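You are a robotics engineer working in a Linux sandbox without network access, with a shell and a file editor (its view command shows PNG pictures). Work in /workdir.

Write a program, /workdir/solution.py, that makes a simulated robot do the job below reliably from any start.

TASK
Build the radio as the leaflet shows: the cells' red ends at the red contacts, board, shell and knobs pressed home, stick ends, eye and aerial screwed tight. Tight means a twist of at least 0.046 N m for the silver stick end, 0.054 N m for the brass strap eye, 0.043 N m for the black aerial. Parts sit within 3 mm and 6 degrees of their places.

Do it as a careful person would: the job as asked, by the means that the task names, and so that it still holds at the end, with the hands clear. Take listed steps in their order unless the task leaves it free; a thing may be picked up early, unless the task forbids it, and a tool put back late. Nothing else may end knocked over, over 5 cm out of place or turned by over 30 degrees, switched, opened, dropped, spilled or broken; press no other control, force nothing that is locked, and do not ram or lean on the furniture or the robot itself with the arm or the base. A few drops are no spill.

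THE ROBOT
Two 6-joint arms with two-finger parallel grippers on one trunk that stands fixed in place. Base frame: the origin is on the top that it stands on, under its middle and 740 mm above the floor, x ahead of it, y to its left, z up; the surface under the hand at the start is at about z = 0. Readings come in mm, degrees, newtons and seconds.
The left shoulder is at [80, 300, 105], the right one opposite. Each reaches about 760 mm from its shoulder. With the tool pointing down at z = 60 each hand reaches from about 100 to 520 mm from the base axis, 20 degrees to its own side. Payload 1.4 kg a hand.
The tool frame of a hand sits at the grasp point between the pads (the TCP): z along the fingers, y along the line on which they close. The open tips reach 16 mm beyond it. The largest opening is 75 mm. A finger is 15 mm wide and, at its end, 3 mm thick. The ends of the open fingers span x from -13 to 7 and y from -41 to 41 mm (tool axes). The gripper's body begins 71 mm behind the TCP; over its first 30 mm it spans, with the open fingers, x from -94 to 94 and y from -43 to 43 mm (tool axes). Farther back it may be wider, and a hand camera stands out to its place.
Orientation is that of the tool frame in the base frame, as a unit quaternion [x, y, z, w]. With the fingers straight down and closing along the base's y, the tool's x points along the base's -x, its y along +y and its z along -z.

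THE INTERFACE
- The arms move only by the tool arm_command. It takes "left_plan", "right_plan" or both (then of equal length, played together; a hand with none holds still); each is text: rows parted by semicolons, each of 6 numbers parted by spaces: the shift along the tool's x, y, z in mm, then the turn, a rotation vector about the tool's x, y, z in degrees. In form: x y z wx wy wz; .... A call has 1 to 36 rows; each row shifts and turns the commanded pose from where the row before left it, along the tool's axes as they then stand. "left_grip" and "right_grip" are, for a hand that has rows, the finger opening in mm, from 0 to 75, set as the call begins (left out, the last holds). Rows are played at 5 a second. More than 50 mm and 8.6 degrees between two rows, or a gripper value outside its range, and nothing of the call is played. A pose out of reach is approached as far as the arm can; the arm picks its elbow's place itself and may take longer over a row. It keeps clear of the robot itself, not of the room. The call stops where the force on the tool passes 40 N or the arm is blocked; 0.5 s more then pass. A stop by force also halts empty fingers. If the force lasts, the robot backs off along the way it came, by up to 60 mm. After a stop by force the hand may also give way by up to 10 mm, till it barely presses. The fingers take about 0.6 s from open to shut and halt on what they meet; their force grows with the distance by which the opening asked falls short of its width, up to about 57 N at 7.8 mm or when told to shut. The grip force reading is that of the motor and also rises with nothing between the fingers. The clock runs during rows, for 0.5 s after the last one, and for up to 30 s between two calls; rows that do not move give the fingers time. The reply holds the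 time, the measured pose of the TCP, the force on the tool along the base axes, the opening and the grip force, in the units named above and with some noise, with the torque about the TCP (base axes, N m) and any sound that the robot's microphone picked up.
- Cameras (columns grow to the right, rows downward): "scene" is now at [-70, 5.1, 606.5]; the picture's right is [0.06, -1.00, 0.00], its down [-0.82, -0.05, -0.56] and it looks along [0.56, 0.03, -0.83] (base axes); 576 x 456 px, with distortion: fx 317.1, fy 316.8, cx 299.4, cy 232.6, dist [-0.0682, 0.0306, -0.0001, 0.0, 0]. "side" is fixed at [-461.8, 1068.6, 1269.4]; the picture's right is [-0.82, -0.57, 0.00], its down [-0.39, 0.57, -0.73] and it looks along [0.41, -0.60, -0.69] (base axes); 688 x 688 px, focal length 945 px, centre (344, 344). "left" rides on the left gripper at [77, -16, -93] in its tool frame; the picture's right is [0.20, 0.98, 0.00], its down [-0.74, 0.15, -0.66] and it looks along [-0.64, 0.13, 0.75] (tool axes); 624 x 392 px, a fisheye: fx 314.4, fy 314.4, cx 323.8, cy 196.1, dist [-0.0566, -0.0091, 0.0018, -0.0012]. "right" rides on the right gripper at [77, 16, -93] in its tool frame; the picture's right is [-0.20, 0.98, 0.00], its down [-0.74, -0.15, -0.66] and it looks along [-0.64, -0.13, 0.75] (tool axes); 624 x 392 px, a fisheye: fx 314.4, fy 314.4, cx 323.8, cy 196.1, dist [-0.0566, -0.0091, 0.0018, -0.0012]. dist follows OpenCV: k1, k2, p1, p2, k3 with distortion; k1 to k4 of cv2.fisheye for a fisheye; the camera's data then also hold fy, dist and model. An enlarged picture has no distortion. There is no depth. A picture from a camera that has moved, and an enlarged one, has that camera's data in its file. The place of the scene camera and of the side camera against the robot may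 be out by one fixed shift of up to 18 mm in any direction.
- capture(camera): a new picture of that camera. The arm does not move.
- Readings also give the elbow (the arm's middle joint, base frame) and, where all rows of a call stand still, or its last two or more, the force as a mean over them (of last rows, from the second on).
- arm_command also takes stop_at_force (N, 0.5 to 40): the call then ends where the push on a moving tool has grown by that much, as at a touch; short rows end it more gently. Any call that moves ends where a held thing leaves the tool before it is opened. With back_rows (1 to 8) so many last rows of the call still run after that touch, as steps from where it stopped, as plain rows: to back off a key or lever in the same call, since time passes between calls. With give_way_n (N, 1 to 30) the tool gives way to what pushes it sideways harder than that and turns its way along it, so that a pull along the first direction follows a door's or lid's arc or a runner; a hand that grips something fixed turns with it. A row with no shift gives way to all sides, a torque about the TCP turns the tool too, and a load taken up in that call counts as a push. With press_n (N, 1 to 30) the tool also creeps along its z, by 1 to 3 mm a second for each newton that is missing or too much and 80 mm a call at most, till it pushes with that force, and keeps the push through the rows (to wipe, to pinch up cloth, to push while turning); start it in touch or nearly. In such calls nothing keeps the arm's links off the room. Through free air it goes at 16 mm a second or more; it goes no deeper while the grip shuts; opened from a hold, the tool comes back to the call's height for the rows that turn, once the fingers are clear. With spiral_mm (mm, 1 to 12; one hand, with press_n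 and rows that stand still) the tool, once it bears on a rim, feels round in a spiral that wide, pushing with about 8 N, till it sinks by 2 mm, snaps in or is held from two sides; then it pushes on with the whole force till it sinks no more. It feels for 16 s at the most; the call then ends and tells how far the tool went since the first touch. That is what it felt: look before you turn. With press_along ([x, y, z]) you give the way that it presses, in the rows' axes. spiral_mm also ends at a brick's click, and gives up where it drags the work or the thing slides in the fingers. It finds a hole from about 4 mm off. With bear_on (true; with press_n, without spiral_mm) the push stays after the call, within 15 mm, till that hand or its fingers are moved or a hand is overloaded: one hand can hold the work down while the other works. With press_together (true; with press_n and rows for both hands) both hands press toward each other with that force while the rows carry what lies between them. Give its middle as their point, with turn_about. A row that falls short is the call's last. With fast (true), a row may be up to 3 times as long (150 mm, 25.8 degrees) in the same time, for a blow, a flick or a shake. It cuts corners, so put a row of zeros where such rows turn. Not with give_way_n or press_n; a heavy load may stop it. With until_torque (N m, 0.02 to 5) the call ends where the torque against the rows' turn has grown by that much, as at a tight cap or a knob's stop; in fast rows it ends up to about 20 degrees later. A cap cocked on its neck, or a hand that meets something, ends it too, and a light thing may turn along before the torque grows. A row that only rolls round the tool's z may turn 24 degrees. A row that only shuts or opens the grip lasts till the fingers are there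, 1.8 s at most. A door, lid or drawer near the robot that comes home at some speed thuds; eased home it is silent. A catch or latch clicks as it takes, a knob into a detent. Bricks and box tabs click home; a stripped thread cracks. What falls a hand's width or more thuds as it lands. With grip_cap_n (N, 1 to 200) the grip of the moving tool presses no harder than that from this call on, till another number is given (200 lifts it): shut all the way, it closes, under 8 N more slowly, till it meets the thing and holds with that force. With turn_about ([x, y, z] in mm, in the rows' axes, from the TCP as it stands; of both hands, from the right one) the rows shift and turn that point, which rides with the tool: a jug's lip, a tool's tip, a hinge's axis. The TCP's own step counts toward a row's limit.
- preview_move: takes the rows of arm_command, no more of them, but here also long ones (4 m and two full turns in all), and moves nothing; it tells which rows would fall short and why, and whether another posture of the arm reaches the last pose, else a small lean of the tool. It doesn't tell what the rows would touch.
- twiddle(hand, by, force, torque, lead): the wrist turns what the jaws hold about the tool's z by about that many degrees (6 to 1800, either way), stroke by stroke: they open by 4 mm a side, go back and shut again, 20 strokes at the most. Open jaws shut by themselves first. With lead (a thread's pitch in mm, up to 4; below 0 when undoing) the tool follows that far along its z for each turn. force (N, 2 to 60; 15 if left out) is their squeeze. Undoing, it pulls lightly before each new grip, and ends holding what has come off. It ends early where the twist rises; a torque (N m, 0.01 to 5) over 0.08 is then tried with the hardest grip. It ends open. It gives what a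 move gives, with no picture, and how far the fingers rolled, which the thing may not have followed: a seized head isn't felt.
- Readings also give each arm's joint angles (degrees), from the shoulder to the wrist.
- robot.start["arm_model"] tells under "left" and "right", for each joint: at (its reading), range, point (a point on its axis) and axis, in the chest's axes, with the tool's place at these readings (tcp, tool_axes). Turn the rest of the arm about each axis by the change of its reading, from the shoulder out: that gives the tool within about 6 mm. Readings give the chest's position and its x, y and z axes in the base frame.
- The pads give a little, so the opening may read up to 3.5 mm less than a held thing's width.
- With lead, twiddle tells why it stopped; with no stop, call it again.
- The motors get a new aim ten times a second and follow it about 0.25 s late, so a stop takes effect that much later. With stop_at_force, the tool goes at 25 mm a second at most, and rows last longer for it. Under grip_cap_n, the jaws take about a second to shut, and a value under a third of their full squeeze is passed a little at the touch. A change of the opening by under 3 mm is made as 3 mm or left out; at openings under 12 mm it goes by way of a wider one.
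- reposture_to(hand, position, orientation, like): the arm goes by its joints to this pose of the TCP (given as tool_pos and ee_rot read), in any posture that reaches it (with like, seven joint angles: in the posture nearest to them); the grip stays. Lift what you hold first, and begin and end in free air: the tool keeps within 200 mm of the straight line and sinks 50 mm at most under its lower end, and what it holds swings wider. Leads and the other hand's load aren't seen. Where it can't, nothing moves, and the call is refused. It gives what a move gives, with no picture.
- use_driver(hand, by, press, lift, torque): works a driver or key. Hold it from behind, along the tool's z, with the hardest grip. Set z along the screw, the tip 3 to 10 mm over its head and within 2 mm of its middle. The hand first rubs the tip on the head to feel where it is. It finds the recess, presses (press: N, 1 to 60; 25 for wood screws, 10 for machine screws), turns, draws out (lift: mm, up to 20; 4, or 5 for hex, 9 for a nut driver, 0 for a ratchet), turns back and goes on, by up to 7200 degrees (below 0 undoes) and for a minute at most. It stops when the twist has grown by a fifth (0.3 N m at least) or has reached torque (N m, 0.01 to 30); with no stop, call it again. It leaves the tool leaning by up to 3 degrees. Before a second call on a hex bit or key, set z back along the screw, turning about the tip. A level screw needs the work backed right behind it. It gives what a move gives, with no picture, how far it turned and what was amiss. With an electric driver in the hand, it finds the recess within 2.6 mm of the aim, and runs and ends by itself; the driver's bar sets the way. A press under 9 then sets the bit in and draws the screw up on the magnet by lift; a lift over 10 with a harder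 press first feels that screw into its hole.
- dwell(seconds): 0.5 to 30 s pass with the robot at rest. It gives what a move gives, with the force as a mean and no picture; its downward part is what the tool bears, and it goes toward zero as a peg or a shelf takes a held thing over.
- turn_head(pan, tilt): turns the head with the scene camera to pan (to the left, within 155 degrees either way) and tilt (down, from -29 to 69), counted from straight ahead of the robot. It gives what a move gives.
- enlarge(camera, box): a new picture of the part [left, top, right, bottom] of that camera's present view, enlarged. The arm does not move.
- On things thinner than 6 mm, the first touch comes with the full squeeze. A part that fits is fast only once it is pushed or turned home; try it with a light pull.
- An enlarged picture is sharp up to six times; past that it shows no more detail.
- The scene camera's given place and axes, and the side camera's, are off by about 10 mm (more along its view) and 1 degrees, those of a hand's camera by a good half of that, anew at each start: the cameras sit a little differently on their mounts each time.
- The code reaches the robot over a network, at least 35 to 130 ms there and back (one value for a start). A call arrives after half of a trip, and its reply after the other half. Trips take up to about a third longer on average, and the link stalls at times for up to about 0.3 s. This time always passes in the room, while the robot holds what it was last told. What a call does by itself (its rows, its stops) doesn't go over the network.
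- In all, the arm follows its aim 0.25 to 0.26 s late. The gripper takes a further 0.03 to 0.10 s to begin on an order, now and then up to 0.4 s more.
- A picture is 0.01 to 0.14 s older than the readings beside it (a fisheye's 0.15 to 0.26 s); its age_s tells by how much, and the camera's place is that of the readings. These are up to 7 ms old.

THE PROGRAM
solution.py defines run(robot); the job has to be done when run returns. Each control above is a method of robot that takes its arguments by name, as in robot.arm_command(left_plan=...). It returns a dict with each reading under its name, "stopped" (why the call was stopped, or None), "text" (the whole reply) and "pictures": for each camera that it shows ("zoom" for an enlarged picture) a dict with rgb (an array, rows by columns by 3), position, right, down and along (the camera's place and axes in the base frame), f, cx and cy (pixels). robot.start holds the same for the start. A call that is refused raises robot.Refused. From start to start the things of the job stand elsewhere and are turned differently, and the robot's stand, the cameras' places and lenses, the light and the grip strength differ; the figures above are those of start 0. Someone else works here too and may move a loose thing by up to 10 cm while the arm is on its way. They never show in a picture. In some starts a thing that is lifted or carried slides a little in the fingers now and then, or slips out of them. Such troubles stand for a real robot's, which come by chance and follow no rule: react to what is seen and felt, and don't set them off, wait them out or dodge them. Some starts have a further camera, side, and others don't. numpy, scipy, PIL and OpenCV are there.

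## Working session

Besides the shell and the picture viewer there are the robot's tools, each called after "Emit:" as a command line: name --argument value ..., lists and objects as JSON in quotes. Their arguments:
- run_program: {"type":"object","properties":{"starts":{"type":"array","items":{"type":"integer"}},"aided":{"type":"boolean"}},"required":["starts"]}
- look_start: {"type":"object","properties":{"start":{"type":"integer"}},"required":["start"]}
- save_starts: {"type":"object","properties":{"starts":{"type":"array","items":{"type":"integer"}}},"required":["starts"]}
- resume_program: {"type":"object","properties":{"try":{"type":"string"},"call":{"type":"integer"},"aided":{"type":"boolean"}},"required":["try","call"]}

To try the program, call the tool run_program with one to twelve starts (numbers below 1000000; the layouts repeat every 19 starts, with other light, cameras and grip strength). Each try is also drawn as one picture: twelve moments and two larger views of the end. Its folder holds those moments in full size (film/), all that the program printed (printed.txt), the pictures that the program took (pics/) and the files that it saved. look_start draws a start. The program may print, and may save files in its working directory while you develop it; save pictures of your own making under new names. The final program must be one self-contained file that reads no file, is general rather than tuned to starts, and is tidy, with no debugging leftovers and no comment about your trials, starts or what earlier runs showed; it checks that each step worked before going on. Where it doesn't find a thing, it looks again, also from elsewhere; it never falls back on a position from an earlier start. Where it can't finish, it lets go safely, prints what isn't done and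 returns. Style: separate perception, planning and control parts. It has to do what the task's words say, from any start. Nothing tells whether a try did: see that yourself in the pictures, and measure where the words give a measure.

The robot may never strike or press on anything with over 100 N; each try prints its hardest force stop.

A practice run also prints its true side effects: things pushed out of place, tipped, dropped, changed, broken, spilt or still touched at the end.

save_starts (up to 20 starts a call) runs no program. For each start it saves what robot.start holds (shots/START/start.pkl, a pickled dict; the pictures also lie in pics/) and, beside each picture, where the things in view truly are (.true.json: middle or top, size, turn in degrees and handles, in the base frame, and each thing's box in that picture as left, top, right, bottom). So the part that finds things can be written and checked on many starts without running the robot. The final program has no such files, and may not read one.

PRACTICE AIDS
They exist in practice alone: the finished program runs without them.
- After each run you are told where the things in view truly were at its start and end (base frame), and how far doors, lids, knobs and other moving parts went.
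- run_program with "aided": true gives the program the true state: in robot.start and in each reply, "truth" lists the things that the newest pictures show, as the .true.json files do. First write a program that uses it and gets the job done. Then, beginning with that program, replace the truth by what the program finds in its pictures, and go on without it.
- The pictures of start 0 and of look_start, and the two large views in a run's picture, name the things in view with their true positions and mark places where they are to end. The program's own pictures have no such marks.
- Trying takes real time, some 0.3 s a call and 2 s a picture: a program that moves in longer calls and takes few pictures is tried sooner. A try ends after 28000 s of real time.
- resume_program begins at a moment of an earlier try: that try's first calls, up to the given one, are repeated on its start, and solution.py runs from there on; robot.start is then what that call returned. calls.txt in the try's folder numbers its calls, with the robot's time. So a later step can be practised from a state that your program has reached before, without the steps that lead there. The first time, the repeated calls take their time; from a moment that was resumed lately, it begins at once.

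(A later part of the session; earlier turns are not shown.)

```bash
cd /workdir; cat src/a_geometry.py src/b_shape.py src/c_parts.py
```

```text
"""Builds the kit radio with two arms.

Parts of this file:
  geometry    poses and rotations
  shapes      what the kit's parts and the fingers look like
  perception  cameras, fitting shapes to pictures, finding parts
  arms        kinematics and the correction of the readings by sight
  planning    grasps, views, free places and paths
  control     moves and the skills made of them
  job         the leaflet's steps

Lengths are in mm, angles in degrees, forces in N. Poses are 4 x 4 matrices.
"""
import functools
import itertools
from dataclasses import dataclass, field

import cv2
import numpy as np
from scipy.spatial import ConvexHull
from scipy.spatial.transform import Rotation

# ======================================================================
# Geometry
# ======================================================================

X, Y, Z = np.eye(3)
DOWN = np.diag([-1.0, 1.0, -1.0])  # fingers straight down, hand camera toward the robot


def rot_x(angle):
    c, s = np.cos(np.radians(angle)), np.sin(np.radians(angle))
    return np.array([[1, 0, 0], [0, c, -s], [0, s, c]])


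def rot_y(angle):
    c, s = np.cos(np.radians(angle)), np.sin(np.radians(angle))
    return np.array([[c, 0, s], [0, 1, 0], [-s, 0, c]])


def rot_z(angle):
    c, s = np.cos(np.radians(angle)), np.sin(np.radians(angle))
    return np.array([[c, -s, 0], [s, c, 0], [0, 0, 1]])


def turn(vector):
    """Rotation matrix of a rotation vector."""
    return cv2.Rodrigues(np.radians(np.asarray(vector, float)))[0]


def turn_vector(R):
    return Rotation.from_matrix(R).as_rotvec(degrees=True)


def pose(position=(0, 0, 0), R=None):
    T = np.eye(4)
    T[:3, 3] = position
    if R is not None:
        T[:3, :3] = R
    return T


def inverse(T):
    return pose(-T[:3, :3].T @ T[:3, 3], T[:3, :3].T)


def apply(T, points):
    return np.asarray(points, float) @ T[:3, :3].T + T[:3, 3]


def shifted(T, shift):
    return pose(T[:3, 3] + shift, T[:3, :3])


def step_between(A, B):
    """Shift and turn, along A's own axes, that lead from pose A to pose B."""
    D = inverse(A) @ B
    return np.r_[D[:3, 3], turn_vector(D[:3, :3])]


def stepped(T, step):
    return T @ pose(step[:3], turn(step[3:]))


def norm(vectors):
    return np.linalg.norm(vectors, axis=-1)


def unit(vectors):
    vectors = np.asarray(vectors, float)
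    return vectors / (norm(vectors)[..., None] + 1e-12)


def angle_between(a, b):
    return np.degrees(np.arccos(np.clip(unit(a) @ unit(b), -1, 1)))


def turn_onto(a, b):
    """Smallest rotation that takes direction a to direction b."""
    axis = np.cross(a, b)
    if norm(axis) < 1e-9:
        axis = np.cross(a, X if abs(unit(a)[0]) < 0.9 else Y)
    return turn(unit(axis) * angle_between(a, b))


def heading(vector):
    return np.degrees(np.arctan2(vector[1], vector[0]))


# ======================================================================
# Shapes
# ======================================================================

def circle(count, start=0, end=360):
    """Level unit vectors, evenly spread between two headings."""
    a = np.radians(start + (end - start) * (np.arange(count) + 0.5) / count)
    return np.c_[np.cos(a), np.sin(a), 0 * a]


class Shape:
    """A rigid thing as a camera sees it: edges, painted spots, and convex solids that hide them."""

    SKIN = 0.25  # solids hide only what lies deeper than this behind their surface

    def __init__(self, spacing=1.0):
        self.spacing = spacing
        self.edges = np.zeros((0, 6))    # point, tangent
        self.rounds = np.zeros((0, 8))   # slices of round bodies: centre, axis, radius, taper
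        self.spots = np.zeros((0, 6))    # point, normal
        self.paints = np.zeros(0, str)   # the colour of each spot
        self.solids = []                 # corner points of each convex solid
        self._planes = None

    def _fractions(self, length):
        count = max(1, round(length / self.spacing))
        return (np.arange(count)[:, None] + 0.5) / count

    def line(self, a, b):
        a, b = np.array(a, float), np.array(b, float)
        points = a + self._fractions(norm(b - a)) * (b - a)
        self.edges = np.vstack([self.edges, np.c_[points, 0 * points + unit(b - a)]])
        return self

    def arc(self, centre, radius, start=0, end=360):
        radial = circle(max(round((end - start) / 36), round(np.radians(end - start) * radius / self.spacing)), start, end)
        self.edges = np.vstack([self.edges, np.c_[centre + radius * radial, np.cross(Z, radial)]])
        return self

    def rectangle(self, centre, size, radius=0):
        """A level outline, with round corners if a radius is given."""
        half = np.r_[size, 0] / 2
        for k, signs in enumerate([(1, 1, 0), (-1, 1, 0), (-1, -1, 0), (1, -1, 0)]):
            inner = centre + (half - radius) * signs
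            following = centre + (half - radius) * [-signs[1], signs[0], 0]
            out = rot_z(90 * k) @ Y * radius
            self.line(inner + out, following + out)
            if radius:
                self.arc(inner, radius, 90 * k, 90 * k + 90)
        return self

    def paint(self, colour, points, normal=Z):
        if colour:
            points = np.atleast_2d(points).astype(float)
            self.spots = np.vstack([self.spots, np.c_[points, 0 * points + normal]])
            self.paints = np.r_[self.paints, [colour] * len(points)]
        return self

    def solid(self, corners):
        self.solids.append(np.array(corners, float))
        self._planes = None
        return self

    def block(self, xy, size, low, high):
        """An upright box that hides what lies behind it, without edges of its own."""
        return self.solid([(xy[0] + i * size[0] / 2, xy[1] + j * size[1] / 2, z)
                           for i in (-1, 1) for j in (-1, 1) for z in (low, high)])

    def box(self, xy, size, low, high, colour=None, top=True):
        """An upright box; its top stays unpainted if top is false."""
        self.rectangle(np.r_[xy, low], size).rectangle(np.r_[xy, high], size)
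        for signs in itertools.product((-0.5, 0.5), repeat=2):
            self.line(np.r_[xy + np.multiply(size, signs), low], np.r_[xy + np.multiply(size, signs), high])
        centre, half = np.r_[xy, (low + high) / 2], np.r_[size, high - low] / 2
        for k, side in itertools.product(range(3), (-1, 1)):
            if top or (k, side) != (2, 1):
                face = np.roll([(side, u, v) for u in (-0.75, 0, 0.75) for v in (-0.75, 0, 0.75)], k, axis=1)
                self.paint(colour, centre + half * face, side * np.eye(3)[k])
        return self.block(xy, size, low, high)

    def lathe(self, xy, profile, rims=(), colour=None):
        """An upright round body from (height, radius) pairs; rims lists the pairs that show as edges."""
        for (z0, r0), (z1, r1) in zip(profile, profile[1:]):
            if z1 <= z0:
                continue
            taper = (r1 - r0) / (z1 - z0)
            for along in self._fractions(np.hypot(z1 - z0, r1 - r0))[:, 0]:
                self.rounds = np.vstack([self.rounds, np.r_[xy, z0 + along * (z1 - z0), Z, r0 + along * (r1 - r0), taper]])
            self.solid(np.vstack([np.r_[xy, z] + r * circle(16) for z, r in ((z0, r0), (z1, r1))]))
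            rings = min(6, round((z1 - z0) / 6)) if min(r0, r1) > 3 else 0
            for along in (np.arange(rings) + 0.5) / max(rings, 1):
                ring = np.r_[xy, z0 + along * (z1 - z0)] + (r0 + along * (r1 - r0)) * circle(10)
                self.paint(colour, ring, unit(circle(10) - taper * Z))
        for k in rims:
            self.arc(np.r_[xy, profile[k][0]], profile[k][1])
        return self

    def hoop(self, centre, radius, wire, colour):
        """A level ring of round wire."""
        radial = circle(round(2 * np.pi * radius / self.spacing))
        slices = np.c_[centre + radius * radial, np.cross(Z, radial), np.tile((wire, 0), (len(radial), 1))]
        self.rounds = np.vstack([self.rounds, slices])
        for a, b in zip(circle(12), np.roll(circle(12), 1, axis=0)):
            self.solid([centre + (radius + u) * d + v * Z for d in (a, b) for u, v, _ in wire * circle(6)])
        for side in (-1, 1):
            self.paint(colour, centre + radius * circle(8) + side * wire * Z, side * Z)
        return self

    def add(self, other, T=np.eye(4)):
        def moved(rows):
            return np.c_[apply(T, rows[:, :3]), rows[:, 3:6] @ T[:3, :3].T, rows[:, 6:]]
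        self.edges = np.vstack([self.edges, moved(other.edges)])
        self.rounds = np.vstack([self.rounds, moved(other.rounds)])
        self.spots = np.vstack([self.spots, moved(other.spots)])
        self.paints = np.r_[self.paints, other.paints]
        for corners in other.solids:
            self.solid(apply(T, corners))
        return self

    def corners(self):
        return np.vstack(self.solids)

    def planes(self):
        """The faces of all solids as rows (normal, offset), and the row at which each solid begins."""
        if self._planes is None:
            faces = [hull_faces(corners.round(4).tobytes()) for corners in self.solids]
            self._planes = np.vstack(faces).astype(np.float32), np.cumsum([0] + [len(f) for f in faces[:-1]])
        return self._planes

    def edges_from(self, eye):
        """Edge points and tangents, with the outlines that the round bodies have from this eye."""
        centres, axes, radii, tapers = np.split(self.rounds, [3, 6, 7], axis=1)
        height = ((eye - centres) * axes).sum(axis=1, keepdims=True)
        across = eye - centres - height * axes
        cosine = (radii + tapers * height) / (norm(across)[:, None] + 1e-9)
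        sideways = np.sqrt(np.clip(1 - cosine ** 2, 0, 1)) * np.cross(axes, unit(across))
        rows = [self.edges]
        for out in (cosine * unit(across) + sideways, cosine * unit(across) - sideways):
            rows.append(np.c_[centres + radii * out, unit(axes + tapers * out)][np.abs(cosine[:, 0]) < 1])
        return np.split(np.vstack(rows), 2, axis=1)

    def hides(self, points, eye, skin=SKIN):
        """For each point: does a solid lie between it and the eye?"""
        if not self.solids or not len(points):
            return np.zeros(len(points), bool)
        planes, starts = self.planes()
        at_point = planes[:, :3] @ points.T.astype(np.float32) + planes[:, 3:] + np.float32(skin)
        at_eye = planes[:, :3] @ eye[:, None].astype(np.float32) + planes[:, 3:] + np.float32(skin)
        change = at_point - at_eye
        crossing = at_point / np.where(np.abs(change) < 1e-6, np.float32(1e-6), change)
        enters = change > -1e-6
        first = np.maximum.reduceat(np.where(enters, crossing, 0), starts)
        last = np.minimum.reduceat(np.where(enters, 1, crossing), starts)
        return (np.maximum(first, 0) < np.minimum(last, 1)).any(axis=0)

    def distance(self, points):
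        """A lower bound of each point's distance from the solids, below zero inside them."""
        planes, starts = self.planes()
        return np.maximum.reduceat(planes[:, :3] @ points.T.astype(np.float32) + planes[:, 3:], starts).min(axis=0)


@functools.lru_cache(maxsize=4096)
def hull_faces(corner_bytes):
    return np.unique(ConvexHull(np.frombuffer(corner_bytes).reshape(-1, 3)).equations.round(4), axis=0)


# ======================================================================
# Shapes: the kit and the hand
#
# The radio's frame lies on the mat under the middle of the back shell,
# x to the right and y away from the robot. A part's frame lies in the
# middle of its underside, z up as it is built in.
# ======================================================================

O = (0, 0)
MAT_TOP = 8.0
MAT_CENTRE, MAT_SIZE = (0, 40), (840, 300)


def mat_shape():
    """The mat with the jig, and the pegs and cradles that are part of it."""
    mat = Shape(3.0).rectangle(np.r_[MAT_CENTRE, 0], MAT_SIZE).block(MAT_CENTRE, MAT_SIZE, -MAT_TOP, 0)
    for side in (-1, 1):
        mat.box((side * 93.9, 0), (6, 60), 0, 4.8).box((0, side * 81.8), (70, 6), 0, 4.8)
    for peg in [(-135, 45), (150, 140), (310, 65), (360, 65)]:
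        mat.block(peg, (3.5, 3.5), 0, 7)
    for cradle in itertools.product((126, 174), (-74, -56, -24, -6)):
        mat.block(cradle, (6, 4), 0, 4)
    return mat


def back_shape():
    back = Shape(1.5).block(O, (175, 151), 0, 4)
    back.rectangle([0, 0, 12], (180, 156), 7.3).rectangle([0, 0, 12], (173.9, 149.9), 4.3)
    back.rectangle([0, 0, 0], (180, 156), 7.3)

    def pocket(xy, size):
        inner, wall = np.add(size, 0.87), 2.3
        for height, outline in [(4, inner), (10.8, inner), (4, inner + 2 * wall), (12, inner + 2 * wall)]:
            back.rectangle(np.r_[xy, height], outline)
        for k in range(4):
            a, b = inner / 2 if k % 2 == 0 else inner[::-1] / 2
            section = [(0, 0), (0, 10.8), (wall - 0.3, 12), (wall, 12), (wall, 0)]
            corners = np.array([(a + out, end * (b + wall), z) for out, z in section for end in (-1, 1)])
            back.solid(corners @ rot_z(90 * k).T + np.r_[xy, 0])

    for side in (-1, 1):
        back.block((side * 88.5, 0), (3, 146), 0, 12).block((0, side * 76.5), (170, 3), 0, 12)
        for y in (38, -30):
            back.block((-side * 85.5, side * y), (2.4, 16), 0, 18)
        back.block((side * 27, 73.5), (12, 2.4), 0, 18)
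        pocket((side * 54, 4), (42, 42))
        pocket((side * 73, 56), (16, 20))
        back.lathe((side * 44, 55), [(4, 6.95), (30, 6.95), (30, 4), (38.3, 4), (38.3, 3), (45.8, 3), (47, 2.27)],
                   (0, 1, 3, 6))
        back.lathe((side * 17, 25), [(9, 1.6), (14, 1.6), (15, 0.9)], (2,))
        back.box((side * 42, -60), (48, 8), 4, 5.5)
        for end in (-1, 1):
            back.box((side * 42 + end * 34.33, -60), (2.1, 9.8), 4, 17.8)
            for y in (-70.75, -49.25):
                back.box((side * 42 + end * 22, y), (5.8, 2.3), 4, 15.3)
    pocket((0, 55), (44, 26))
    pocket((0, -33), (54, 20))
    back.block((0, -73.5), (9, 2.4), 0, 18).box((0, 14), (39.9, 29.9), 4, 8.9)
    return back.lathe((0, -11), [(4, 4), (36, 4), (36, 2.5), (43.5, 2.5), (45, 1.5)], (1, 4))


def board_shape():
    board = Shape().rectangle([0, 0, 3], (42, 32), 2.2).rectangle([0, 0, 0], (42, 32), 2.2).block(O, (41.4, 31.4), 0, 3)
    board.box((0, -2.5), (23.8, 16.8), 3, 14, 'silver').rectangle([0, 11, 4], (22.3, 4.1))
    board.paint('black', [(x, 11, 4) for x in (-9, -5.5, -2, 2, 5.5, 9)])
    for side in (-1, 1):
        board.arc([side * 17, 11, 3], 1.95)
        for y in (-12, -8, -4, 0):
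            board.rectangle([side * 17, y, 3], (4.2, 2.2)).paint('brass', (side * 17, y, 3))
        board.paint('green', [(side * x, y, 3) for x, y in [(17, 5), (14, 6), (13, 14), (4, 14.5), (4, -14), (10, -14)]])
    return board.paint('green', [(x, y, 0) for x in (-12, 0, 12) for y in (-10, 0, 10)], -Z)


def cell_shape():
    cell = Shape(1.2).lathe(O, [(-32.5, 8.5), (-31.8, 9.1), (22.6, 9.1)], (0, 2), 'yellow')
    return cell.lathe(O, [(22.6, 9.1), (31.8, 9.1), (32.5, 8.5)], (2,), 'red').arc([0, 0, 32.5], 4)


def module_shape():
    module = Shape().box(O, (43.7, 25.7), 0.15, 24.9, 'purple')
    return module.lathe(O, [(24.9, 4.25), (34.9, 4.25), (34.9, 3), (41.5, 3), (43, 2)], (0, 1, 4))


def display_shape():
    display = Shape().box(O, (53.7, 19.7), 0.15, 27.6, 'black', top=False).rectangle([0, 0, 28.3], (44.1, 15.1))
    for x, y, length, width in [(-11.9, 0, 15.1, 9.1), (9.3, 3, 20.4, 3.2), (5.8, -2.9, 13.3, 3.2)]:
        display.rectangle([x, y, 28.3], (length, width))
    display.paint('black', [(x, y, 28.3) for x in (-17, -12, -7) for y in (-2.5, 0, 2.5)])
    return display.paint('screen', [(x, y, 28.3) for x in (14.5, 17, 19.5) for y in (-5, -2.5, 0)])


def gimbal_shape(colour):
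    gimbal = Shape().box(O, (41.7, 41.7), 0.15, 25, colour)
    gimbal.lathe(O, [(25, 14), (29, 12.8), (32.3, 10.3), (35, 6.8), (36.2, 3.5)], (0,), 'black')
    return gimbal.lathe(O, [(36.2, 3.5), (37.4, 3.5), (37.4, 2.05), (45.4, 2.05), (47, 1.05)], (1, 4))


def switch_shape():
    switch = Shape().box(O, (15.7, 19.7), 0.15, 25.1, 'orange')
    return switch.lathe(O, [(25.1, 3.4), (33, 3.4), (33, 1.6), (45.6, 2.35), (48.1, 1.55)], (0, 1, 4))


def front_shape():
    front = Shape(1.5).rectangle([0, 0, 25], (180, 156), 7.4).rectangle([0, 0, 0], (180, 156), 7.4)
    front.rectangle([0, -33, 25], (45, 15)).arc([0, 55, 25], 5.5).arc([0, -11, 25], 4.6)
    front.paint('black', [(x, -33, 25) for x in (-15, -5, 5, 15)])
    for side in (-1, 1):
        front.arc([side * 54, 4, 25], 15.85).arc([side * 54, 4, 25], 20.9)
        front.arc([side * 73, 56, 25], 4.5).arc([side * 44, 55, 25], 5)
        front.paint('black', [side * 54, 4, 25] + 18.4 * circle(4))
        front.paint('white', [(side * x, y, 25) for x in (28, 80) for y in (-68, -45, -18, 32, 70)])
    rounded = [(i * 82.6, j * 70.6, z) + 7.4 * out for i in (-1, 1) for j in (-1, 1) for z in (0, 25) for out in circle(16)]
    return front.solid(rounded)


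def eye_shape():
    eye = Shape(0.8).lathe(O, [(0, 8), (9.9, 8), (11.1, 6.75)], (0, 1, 2), 'brass').arc([0, 0, 0], 2.8)
    return eye.add(Shape(0.8).hoop(np.zeros(3), 6.5, 1.45, 'brass'), pose((0, 0, 17), rot_x(90)))


def knob_shape():
    knob = Shape(0.8).lathe(O, [(0, 8.5), (14.8, 8.55), (16, 7.3)], (0, 1, 2), 'black').arc([0, 0, 0], 3.3)
    return knob.paint('black', 4 * circle(4) + 16 * Z).paint('black', 6 * circle(4), -Z)


def stick_end_shape():
    end = Shape(0.7).lathe(O, [(0, 5.7), (0.4, 6), (18.8, 6.08), (20, 4.78)], (0, 2, 3), 'silver')
    return end.arc([0, 0, 0], 2.3).paint('silver', 2 * circle(3) + 20 * Z)


def aerial_shape():
    aerial = Shape(1.2).lathe(O, [(0, 7), (11.2, 7)], (0, 1), 'brass')
    return aerial.lathe(O, [(11.2, 6.2), (38.5, 6), (75.7, 4.2), (79, 2.8)], (3,), 'black')


@functools.lru_cache(maxsize=64)
def finger_shape(opening):
    """Both fingers in the tool's frame, as far as the hand's camera sees them."""
    fingers = Shape(1.5)
    for side in (-1, 1):
        def at(x, y, z):
            return x, side * (y + opening / 2 - 0.08), z
        front = [at(6.5, 0, 16), at(6.75, 0, 0), at(7.3, 2.3, -40)]
        outer = [at(6.5, 2.77, 16), at(6.9, 7.4, -11.3), at(7.3, 18.9, -40)]
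        back = [at(-5.4, 0, 16), at(-27.4, 0.6, -10), at(-44.4, 1.7, -30)]
        for chain in (front, outer, back, [outer[0], front[0], back[0]]):
            for a, b in zip(chain, chain[1:]):
                fingers.line(a, b)
        fingers.solid(front[:2] + outer[:2] + back[:2] + [at(-5.4, 1, 16)])
        fingers.solid(front[1:] + outer[1:] + back[1:] + [at(7.5, 30, -62), at(7.5, 3, -62), at(-80, 3, -62)])
    return fingers


@dataclass(frozen=True)
class Hold:
    """Two opposite faces of a part by which the fingers can take it."""
    centre: tuple   # the point between them, in the part's frame
    closing: tuple  # the direction across them; None for any direction across a round part
    width: float
    depth: float    # how far past the centre the fingertips go, coming from above


@dataclass(eq=False)
class Kind:
    name: str
    shape: Shape
    colour: str       # the colour by which it is found
    symmetry: int     # it looks the same this many times in a turn about its z; 0 if it is round
    rests: list       # the directions of its own frame that can point up when it lies on the table
    holds: list
    seats: list       # its poses in the radio's frame
    fastening: str    # 'set', 'press' or 'screw'
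    entry: float      # height above its seat at which it first can touch its guides
    torque: float = 0.0

    def __post_init__(self):
        self.corners = self.shape.corners()
        self.middle = (self.corners.min(axis=0) + self.corners.max(axis=0)) / 2
        self.radius = norm(self.corners - self.middle).max()


def seats(*places, R=None):
    return [pose(place, R) for place in places]


def box_holds(size, height, depth):
    return [Hold((0, 0, height), tuple(axis), width, depth) for axis, width in zip((X, Y), size)]


MAT, BACK = mat_shape(), back_shape()
BOARD = Kind('main board', board_shape(), 'silver', 1, [Z, -Z], [Hold((0, -2.5, 9), tuple(X), 24, 4.5)],
             seats((0, 14, 9)), 'press', 6)
CELL = Kind('cell', cell_shape(), 'yellow', 0, [X, Z, -Z], [Hold((0, 0, 0), None, 18, 4)],
            seats((-42, -60, 14.5), (42, -60, 14.5), R=rot_y(90)), 'press', 13)
MODULE = Kind('radio module', module_shape(), 'purple', 2, [Z, X, Y], box_holds((44, 26), 17, 5),
              seats((0, 55, 4)), 'set', 8)
DISPLAY = Kind('display', display_shape(), 'black', 1, [Z, Y, -Y, -Z, X, -X], box_holds((54, 20), 18, 5),
               seats((0, -33, 4)), 'set', 8)
RED_GIMBAL = Kind('red gimbal', gimbal_shape('red'), 'red', 4, [Z, X], box_holds((42, 42), 17, 5),
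                  seats((-54, 4, 4)), 'set', 8)
BLUE_GIMBAL = Kind('blue gimbal', gimbal_shape('blue'), 'blue', 4, [Z, X], box_holds((42, 42), 17, 5),
                   seats((54, 4, 4)), 'set', 8)
SWITCH = Kind('switch', switch_shape(), 'orange', 2, [Z, X, Y], box_holds((16, 20), 17, 5),
              seats((-73, 56, 4), (73, 56, 4)), 'set', 8)
FRONT = Kind('front shell', front_shape(), 'white', 1, [Z], [Hold((0, -59.25, 21), tuple(Y), 37.5, 3)],
             seats((0, 0, 12)), 'press', 18)
EYE = Kind('strap eye', eye_shape(), 'brass', 2, [Z, Y, X, X + Y, X - Y], [Hold((0, 0, 6), None, 16, 3.5)],
           seats((0, -11, 37)), 'screw', 8, 0.054)
KNOB = Kind('knob', knob_shape(), 'black', 0, [Z, X, -Z], [Hold((0, 0, 8), None, 17, 4)],
            seats((-44, 55, 38.3), (44, 55, 38.3)), 'press', 8.7)
STICK_END = Kind('stick end', stick_end_shape(), 'silver', 0, [Z, X, -Z], [Hold((0, 0, 12), None, 12, 6)],
                 seats((-54, 4, 41.4), (54, 4, 41.4)), 'screw', 9.6, 0.046)
AERIAL = Kind('aerial', aerial_shape(), 'black', 0, [Z, X], [Hold((0, 0, 7), None, 14, 4)],
              seats((0, 55, 38.9)), 'screw', 8.1, 0.043)
LEAFLET_ORDER = [BOARD, CELL, MODULE, DISPLAY, RED_GIMBAL, BLUE_GIMBAL, SWITCH, FRONT, EYE, KNOB, STICK_END, AERIAL]
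```

```bash
cd /workdir; cat src/d_camera.py src/e_fit.py src/f_find.py src/g_map.py
```

```text
# ======================================================================
# Perception: cameras
# ======================================================================

class Lens:
    """Projects points of a camera's frame into its plain, distorted picture."""

    def __init__(self, data):
        self.focal = np.array([data['f'], data.get('fy', data['f'])])
        self.centre = np.array([data['cx'], data['cy']])
        self.size = np.array(data['rgb'].shape[1::-1])
        self.fisheye = data.get('model') == 'fisheye'
        self.dist = np.r_[data.get('dist', []), np.zeros(5)]

    def pixels(self, points):
        points = np.atleast_2d(points)
        k = self.dist
        radius = norm(points[:, :2]) + 1e-9
        if self.fisheye:
            t = np.arctan2(radius, points[:, 2])
            bent = t * (1 + k[0] * t ** 2 + k[1] * t ** 4 + k[2] * t ** 6 + k[3] * t ** 8)
        else:
            t = radius / np.maximum(points[:, 2], 1e-6)
            bent = t * (1 + k[0] * t ** 2 + k[1] * t ** 4 + k[4] * t ** 6)
        return self.centre + self.focal * points[:, :2] * (bent / radius)[:, None]


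def camera_pose(data):
    axes = np.array([data['right'], data['down'], data['along']], float).T
    u, _, v = np.linalg.svd(axes)
    return pose(data['position'], u @ v)


class Picture:
    """An enlarged, undistorted picture, with the camera's pose T as well as it is known."""

    def __init__(self, data, T=None):
        self.rgb = np.asarray(data['rgb'])
        self.f = data['f']
        self.centre = np.array([data['cx'], data['cy']], float)
        self.size = np.array(self.rgb.shape[1::-1])
        self.T = camera_pose(data) if T is None else T
        self.tones = cv2.GaussianBlur(np.log(self.rgb.astype(np.float32) + 12), (0, 0), 0.8)

    @property
    def eye(self):
        return self.T[:3, 3]

    def project(self, points):
        local = apply(inverse(self.T), points)
        return self.centre + self.f * local[..., :2] / np.maximum(local[..., 2:], 1e-6)

    def rays(self, pixels):
        flat = (np.asarray(pixels, float) - self.centre) / self.f
        return np.concatenate([flat, np.ones_like(flat[..., :1])], axis=-1) @ self.T[:3, :3].T

    def at_height(self, pixels, height):
        rays = self.rays(pixels)
        return self.eye + rays * (height - self.eye[2]) / np.minimum(rays[..., 2:], -1e-3)

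    def scale(self, point):
        """Pixels to the mm at this point."""
        return self.f / apply(inverse(self.T), point)[..., 2]

    def contains(self, pixels, margin=0):
        return ((pixels >= margin) & (pixels <= self.size - 1 - margin)).all(axis=-1)

    def sample(self, layer, pixels):
        pixels = np.asarray(pixels, np.float32)
        if not pixels.size:
            return np.zeros(pixels.shape[:-1] + layer.shape[2:])
        grid = pixels.reshape(len(pixels), -1, 2)
        values = cv2.remap(layer, grid, None, cv2.INTER_LINEAR, borderMode=cv2.BORDER_REPLICATE)
        return values.reshape(pixels.shape[:-1] + layer.shape[2:])


# ======================================================================
# Perception: fitting a shape to the edges in pictures
# ======================================================================

EDGE_CONTRAST = 0.035  # change of log colour per pixel at which an edge counts half


@dataclass
class Fit:
    T: np.ndarray            # the shape's pose
    support: float           # share of the visible edge points that lie on an edge of the picture
    length: float            # mm of edge that were in view
    information: np.ndarray  # inverse covariance of a step along the shape's own axes


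def hidden(points, eye, hiders):
    """For each point: does one of the hiders, given as (shape, pose, skin), stand in front of it?"""
    behind = np.zeros(len(points), bool)
    for shape, T, skin in hiders:
        back = inverse(T)
        behind |= shape.hides(apply(back, points), apply(back, eye), skin)
    return behind


class Outline:
    """The edge points of a shape that one picture can show."""

    def __init__(self, picture, shape, T, hiders=(), limit=900):
        eye = apply(inverse(T), picture.eye)
        points, tangents = shape.edges_from(eye)
        world = apply(T, points)
        keep = np.flatnonzero(picture.contains(picture.project(world), 4) & (picture.scale(world) > 0)
                              & (norm(np.cross(tangents, unit(points - eye))) > 0.25))
        stride = len(keep) // (2 * limit) + 1
        keep = keep[::stride]
        keep = keep[~shape.hides(points[keep], eye)]
        keep = keep[~hidden(world[keep], picture.eye, hiders)]
        self.picture, self.chosen, self.points, self.tangents = picture, keep, points[keep], tangents[keep]
        self.spacing = shape.spacing * stride
        self.pixels = picture.project(world[keep])
        self.scale = picture.scale(world[keep])
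        along = unit(picture.project(apply(T, self.points + 0.1 * self.tangents)) - self.pixels)
        self.normals = np.c_[-along[:, 1], along[:, 0]]
        self.found = self.strength = None

    def search(self, reach, count=4):
        """Notes the strongest edges within reach (mm) across each point, as offsets in pixels."""
        scale = np.median(self.scale)
        pitch = max(1.0, reach * scale / 16)
        half = int(np.ceil(reach * scale / pitch)) + 4
        offsets = pitch * np.arange(-half, half + 1)
        along = self.normals @ [[0, -1], [1, 0]]
        sideways = np.linspace(-1, 1, 5) * max(1.5, 0.5 * scale * min(self.spacing, 2.0))
        grid = (self.pixels[:, None, None] + offsets[:, None] * self.normals[:, None, None]
                + sideways[:, None, None] * along[:, None, None])
        profile = self.picture.sample(self.picture.tones, grid).mean(axis=1)
        slope = norm(profile[:, 3:-1] - profile[:, 1:-3] + 0.5 * (profile[:, 4:] - profile[:, :-4])) / 4
        left, middle, right = slope[:, :-2], slope[:, 1:-1], slope[:, 2:]
        peaks = np.where((middle >= left) & (middle > right), middle, 0)
        best = np.argsort(-peaks, axis=1)[:, :count]
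        left, middle, right, peaks = (np.take_along_axis(a, best, 1) for a in (left, middle, right, peaks))
        between = np.clip(0.5 * (left - right) / np.minimum(left - 2 * middle + right, -1e-9), -0.5, 0.5)
        self.found = offsets[best + 3] + pitch * between
        self.strength = peaks ** 2 / (peaks ** 2 + EDGE_CONTRAST ** 2)
        return self

    def misses(self, T):
        """How far (mm) each noted edge lies from its point at pose T, and how a step of T moves the point."""
        to_camera = inverse(self.picture.T) @ T
        local = apply(to_camera, self.points)
        pixels = self.picture.centre + self.picture.f * local[:, :2] / local[:, 2:]
        moved = ((pixels - self.pixels) * self.normals).sum(axis=1)
        pull = np.c_[self.normals, -(self.normals * local[:, :2]).sum(axis=1) / local[:, 2]] @ to_camera[:3, :3]
        return (self.found - moved[:, None]) / self.scale[:, None], np.c_[pull, np.radians(np.cross(self.points, pull))]

    def blur(self, spread):
        """The spread (mm) to allow, which is never finer than the pixels."""
        return np.hypot(spread, 0.8 / self.scale)

    def votes(self, misses, spread):
        return self.strength * np.exp(-0.5 * (misses / self.blur(spread)[:, None]) ** 2)


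def belief(T, shift, tilt, spin=None, axes=np.eye(3)):
    """Information matrix for steps of T, from tolerances along and about the given world axes."""
    shift, turns = np.broadcast_to(shift, 3), np.broadcast_to(tilt, 3).astype(float)
    if spin is not None:
        turns[2] = spin
    local = np.kron(np.eye(2), axes.T @ T[:3, :3])
    return local.T @ np.diag(1.0 / np.r_[shift, turns] ** 2) @ local


def fit_shape(pictures, shape, T, prior, hiders=None, reaches=(4.0, 2.0, 1.0), expected=None):
    """Moves the shape from pose T until its edges lie on those of the pictures.

    The prior (an information matrix) holds it near the expected pose, or else near T.
    hiders gives for each picture the (shape, pose, skin) of what may stand in front.
    """
    expected = T if expected is None else expected
    hiders = hiders or [()] * len(pictures)
    information, outlines = np.zeros((6, 6)), []
    for reach in reaches:
        outlines = [Outline(p, shape, T, h) for p, h in zip(pictures, hiders)]
        outlines = [o.search(reach) for o in outlines if len(o.points) > 5]
        for spread in reach * np.array([0.5, 0.35, 0.25, 0.17, 0.12, 0.12]):
            information, gradient = np.zeros((6, 6)), -prior @ step_between(expected, T)
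            for outline in outlines:
                misses, slopes = outline.misses(T)
                votes = outline.votes(misses, spread)
                votes /= votes.sum(axis=1, keepdims=True) + 0.25
                votes *= (outline.spacing / 5.0 / outline.blur(max(spread / 2, 0.12)) ** 2)[:, None]
                information += (slopes.T * votes.sum(axis=1)) @ slopes
                gradient += slopes.T @ (votes * misses).sum(axis=1)
            T = stepped(T, np.linalg.solve(information + prior, gradient))
    length = sum(o.spacing * len(o.points) for o in outlines)
    agreeing = sum(o.spacing * o.votes(o.misses(T)[0], 0.25).max(axis=1).sum() for o in outlines)
    return Fit(T, agreeing / max(length, 1.0), length, information)


# ======================================================================
# Perception: finding a part in a picture
# ======================================================================

# Each colour as log red/green, log blue/green, the spread of these, and its
# range of log brightness against the mat.
PAINTS = {
    'red': (1.00, -0.09, 0.28, -1.7, 1.0), 'orange': (0.58, -0.88, 0.22, -1.2, 1.0),
    'yellow': (0.15, -0.95, 0.22, -0.6, 1.5), 'brass': (0.10, -0.76, 0.25, -1.0, 1.2),
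    'blue': (-0.66, 0.48, 0.25, -1.1, 1.0), 'purple': (0.50, 0.76, 0.25, -1.5, 1.0),
    'green': (-0.72, -0.38, 0.18, -1.2, 0.0), 'screen': (-0.13, -0.21, 0.18, -0.1, 1.5),
    'black': (-0.04, 0.00, 0.30, -4.0, -0.55), 'silver': (-0.03, -0.02, 0.19, -0.75, 1.5),
    'white': (0.01, -0.01, 0.15, 0.0, 1.5), 'mat': (-0.37, -0.22, 0.14, -1.0, 1.0)}
EDGE_DIRECTIONS = 8


def hue_likeness(tones, colour):
    red, blue, spread = PAINTS[colour][:3]
    distance = (tones[..., 0] - tones[..., 1] - red) ** 2 + (tones[..., 2] - tones[..., 1] - blue) ** 2
    return np.exp(-0.5 * (distance / spread ** 2) ** 2)


def mat_brightness(tones):
    """The log brightness that the mat has in this light, from the mat or else from the table."""
    tones = tones[::4, ::4].reshape(-1, 3)
    green = hue_likeness(tones, 'mat') > 0.5
    return np.median(tones[green, 1]) if green.mean() > 0.1 else np.percentile(tones[:, 1], 70) - 0.3


def likeness(tones, level, colour):
    """How well, from 0 to 1, these pixels show the colour."""
    low, high = PAINTS[colour][3:]
    brightness = tones[..., 1] - level
    return hue_likeness(tones, colour) * np.clip(0.5 + 3 * np.minimum(brightness - low, high - brightness), 0, 1)


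def structure(tones):
    """The entries xx, yy, xy of the structure tensor of each pixel."""
    gx, gy = cv2.Sobel(tones, cv2.CV_32F, 1, 0) / 8, cv2.Sobel(tones, cv2.CV_32F, 0, 1) / 8
    return (gx * gx).sum(axis=2), (gy * gy).sum(axis=2), (gx * gy).sum(axis=2)


def visible_spots(picture, shape, T, hiders=()):
    """Pixels, colours and weights of the painted spots that the picture can show."""
    eye = apply(inverse(T), picture.eye)
    points, normals = shape.spots[:, :3], shape.spots[:, 3:]
    pixels = picture.project(apply(T, points))
    keep = np.flatnonzero(((unit(eye - points) * normals).sum(axis=1) > 0.25) & picture.contains(pixels, 2))
    keep = keep[~shape.hides(points[keep], eye)]
    keep = keep[~hidden(apply(T, points[keep]), picture.eye, hiders)]
    _, group, counts = np.unique(shape.paints[keep], return_inverse=True, return_counts=True)
    weights = counts[group] ** -0.5
    return pixels[keep], shape.paints[keep], weights / max(weights.sum(), 1e-9)


def colour_agreement(picture, shape, T, hiders=()):
    pixels, colours, weights = visible_spots(picture, shape, T, hiders)
    tones, level = picture.sample(picture.tones, pixels), mat_brightness(picture.tones)
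    return sum(likeness(tones[colours == c], level, c) @ weights[colours == c] for c in set(colours))


class Matcher:
    """Slides the looks of a shape over a coarse cut-out of a picture."""

    RADIUS = 24  # pixels that the shape's radius takes in the cut-out

    def __init__(self, picture, shape, centre, radius, reach):
        self.picture, self.shape, self.colours = picture, shape, sorted(set(shape.paints))
        scale = picture.scale(centre)
        self.zoom = min(1.0, self.RADIUS / (radius * scale))
        self.reach = int(np.ceil(reach * scale * self.zoom))
        half = int(1.7 * radius * scale * self.zoom) + self.reach
        self.origin = picture.project(centre) - half / self.zoom
        smooth = cv2.GaussianBlur(picture.tones, (0, 0), 0.4 / self.zoom)
        to_cut = self.zoom * np.c_[np.eye(2), -self.origin]
        tones = cv2.warpAffine(smooth, to_cut, (2 * half + 1,) * 2, borderMode=cv2.BORDER_REPLICATE)
        xx, yy, xy = structure(tones)
        direction, strength = np.arctan2(2 * xy, xx - yy) / 2, (xx + yy) / (xx + yy + 0.05 ** 2)
        layers = [cv2.GaussianBlur(strength * np.cos(direction - np.pi * k / EDGE_DIRECTIONS) ** 8, (0, 0), 0.8)
                  for k in range(EDGE_DIRECTIONS)]
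        level = mat_brightness(picture.tones)
        layers += [likeness(tones, level, colour) for colour in self.colours]
        self.windows = np.lib.stride_tricks.sliding_window_view(
            np.array(layers, np.float32), (2 * self.reach + 1,) * 2, axis=(1, 2))

    def _votes(self, layers, pixels):
        cells = np.round((pixels - self.origin) * self.zoom).astype(int) - self.reach
        columns, rows = np.clip(cells, 0, self.windows.shape[1] - 1).T
        return self.windows[layers, rows, columns]

    def slide(self, T, middle, hiders=()):
        """The best score of the shape so turned, and its pose there, at the same height."""
        outline = Outline(self.picture, self.shape, T, hiders, limit=80)
        if len(outline.points) < 10:
            return 0.0, T
        directions = np.arctan2(outline.normals[:, 1], outline.normals[:, 0]) * EDGE_DIRECTIONS / np.pi
        scores = self._votes(np.round(directions).astype(int) % EDGE_DIRECTIONS, outline.pixels).mean(axis=0)
        pixels, colours, weights = visible_spots(self.picture, self.shape, T, hiders)
        if len(pixels):
            layers = EDGE_DIRECTIONS + np.searchsorted(self.colours, colours)
            scores = scores + 0.4 * np.tensordot(weights, self._votes(layers, pixels), 1)
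        row, column = np.unravel_index(scores.argmax(), scores.shape)
        centre = apply(T, middle)
        pixel = self.picture.project(centre) + (np.array([column, row]) - self.reach) / self.zoom
        return scores.max(), shifted(T, self.picture.at_height(pixel, centre[2]) - centre)


def narrowing(reach):
    """Search reaches that halve down to about a millimetre."""
    return np.geomspace(max(reach, 2.0), 1.0, max(2, round(np.log2(reach)) + 1))


def resting_turns(kind, step=8.0):
    """All the ways in which a part of this kind can lie on a level surface."""
    for up in kind.rests:
        period = 360 if abs(up[2]) < 0.5 else 360 / kind.symmetry if kind.symmetry else step
        for yaw in np.linspace(0, period, round(period / step), endpoint=False):
            yield rot_z(yaw) @ turn_onto(up, Z)


def underside(shape, T):
    """Points along the edges and the lowest lines of a shape at pose T."""
    centres, axes, radii = shape.rounds[:, :3], shape.rounds[:, 3:6], shape.rounds[:, 6:7]
    lowest = centres - radii * unit(T[2, :3] - axes * (axes @ T[2, :3])[:, None])
    return apply(T, np.vstack([shape.edges[:, :3], lowest]))


def same_look(kind, A, B, shift=4.0, angle=20.0):
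    """Do two poses of a part come to the same, as far as its symmetry lets one tell?"""
    if norm(apply(A, kind.middle) - apply(B, kind.middle)) > shift:
        return False
    return norm(step_between(A, nearest_twin(kind, B, A))[3:]) < angle


def nearest_twin(kind, T, like):
    """Among the poses that look the same as T, the one that is turned most like the other."""
    D = T[:3, :3].T @ like[:3, :3]
    spin = np.degrees(np.arctan2(D[1, 0] - D[0, 1], D[0, 0] + D[1, 1]))
    if kind.symmetry:
        spin = round(spin * kind.symmetry / 360) * 360 / kind.symmetry
    return T @ pose(R=rot_z(spin))


@dataclass
class Sighting:
    T: np.ndarray
    score: float         # from 0 to 1, by edges and colours
    lead: float = 1.0    # by how much it beats the best different reading of the picture


def judge(picture, kind, fit, hiders=()):
    colours = colour_agreement(picture, kind.shape, fit.T, hiders)
    return Sighting(fit.T, fit.support * (0.3 + 0.7 * colours) if fit.length > kind.radius else 0.0)


def fit_resting(picture, kind, T, ground, hiders=()):
    """Fits a part that rests on the ground, a height map: level if it can be, else leaning."""
    shape, reaches = kind.shape, narrowing(0.14 * kind.radius)

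    def settled(T):
        points = underside(shape, T)
        return shifted(T, -Z * (points[:, 2] - ground.floor(points)).min())

    fit = fit_shape([picture], shape, T, belief(T, (10, 10, 1), 1, 15), [hiders], reaches)
    leaning = fit
    for tolerance, reach in ((5, reaches), (1.5, reaches[-2:])):
        expected = settled(leaning.T)
        leaning = fit_shape([picture], shape, leaning.T, belief(expected, (10, 10, tolerance), 10, 15),
                            [hiders], reach, expected)
    return judge(picture, kind, leaning if leaning.support > fit.support + 0.03 else fit, hiders)


def locate(picture, kind, near, reach, ground, hiders=(), tries=5):
    """Looks for a resting part within reach of a point, however it may lie."""
    floor = ground.floor(near[None])[0]
    matcher = Matcher(picture, kind.shape, near, kind.radius, reach + 0.5 * kind.radius)
    matches = []
    for R in resting_turns(kind):
        height = floor - ((kind.corners - kind.middle) @ R[2]).min()
        centre = picture.at_height(picture.project(near), height)
        matches.append(matcher.slide(pose(centre - R @ kind.middle, R), kind.middle, hiders))
    matches.sort(key=lambda match: -match[0])
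    starts = []
    for score, T in matches:
        if len(starts) < tries and score > 0.8 * matches[0][0] and not any(same_look(kind, T, S) for S in starts):
            starts.append(T)
    sightings = []
    for T in starts:
        centre = apply(T, kind.middle)
        lift = ground.floor(centre[None])[0] - floor
        T = shifted(T, picture.at_height(picture.project(centre), centre[2] + lift) - centre)
        sightings.append(fit_resting(picture, kind, T, ground, hiders))
    return best_of(kind, sightings)


def best_of(kind, sightings):
    best = max(sightings, key=lambda s: s.score)
    rivals = [s.score for s in sightings if not same_look(kind, s.T, best.T, kind.radius / 2, 35)]
    return Sighting(best.T, best.score, best.score - max(rivals, default=0.0))


# ======================================================================
# Perception: the height map of the table
# ======================================================================

class HeightMap:
    """The height of whatever stands on the table, in cells of a millimetre."""

    ORIGIN, SIZE = np.array([-150, -700]), (1000, 1550)
    MARGINS = (0, 1, 3, 6, 12, 24)

    def __init__(self, things):
        """things lists (shape, pose) pairs."""
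        heights = np.zeros(self.SIZE, np.float32)
        solids = [apply(T, corners) for shape, T in things for corners in shape.solids]
        for corners in sorted(solids, key=lambda c: c[:, 2].max()):
            outline = cv2.convexHull(np.round(16 * (corners[:, :2] - self.ORIGIN)[:, ::-1]).astype(np.int32))
            cv2.fillConvexPoly(heights, outline, float(corners[:, 2].max()), shift=4)
        self._grown = {0: heights}

    def grown(self, margin):
        """The map with everything wider by the margin, or narrower if that is below zero."""
        if margin not in self._grown:
            smaller = max((m for m in self.MARGINS if m < margin), default=0)
            width = 2 * abs(margin - smaller) + 1
            kernel = cv2.getStructuringElement(cv2.MORPH_ELLIPSE, (width, width))
            self._grown[margin] = (cv2.dilate if margin > 0 else cv2.erode)(self.grown(smaller), kernel)
        return self._grown[margin]

    def height(self, points, margin=0):
        rows = np.clip((points[..., 0] - self.ORIGIN[0] + 0.5).astype(int), 0, self.SIZE[0] - 1)
        columns = np.clip((points[..., 1] - self.ORIGIN[1] + 0.5).astype(int), 0, self.SIZE[1] - 1)
        return self.grown(margin)[rows, columns]

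    def floor(self, points):
        """The height of what is wide enough to carry a part at these points."""
        return self.height(points, -2)
```

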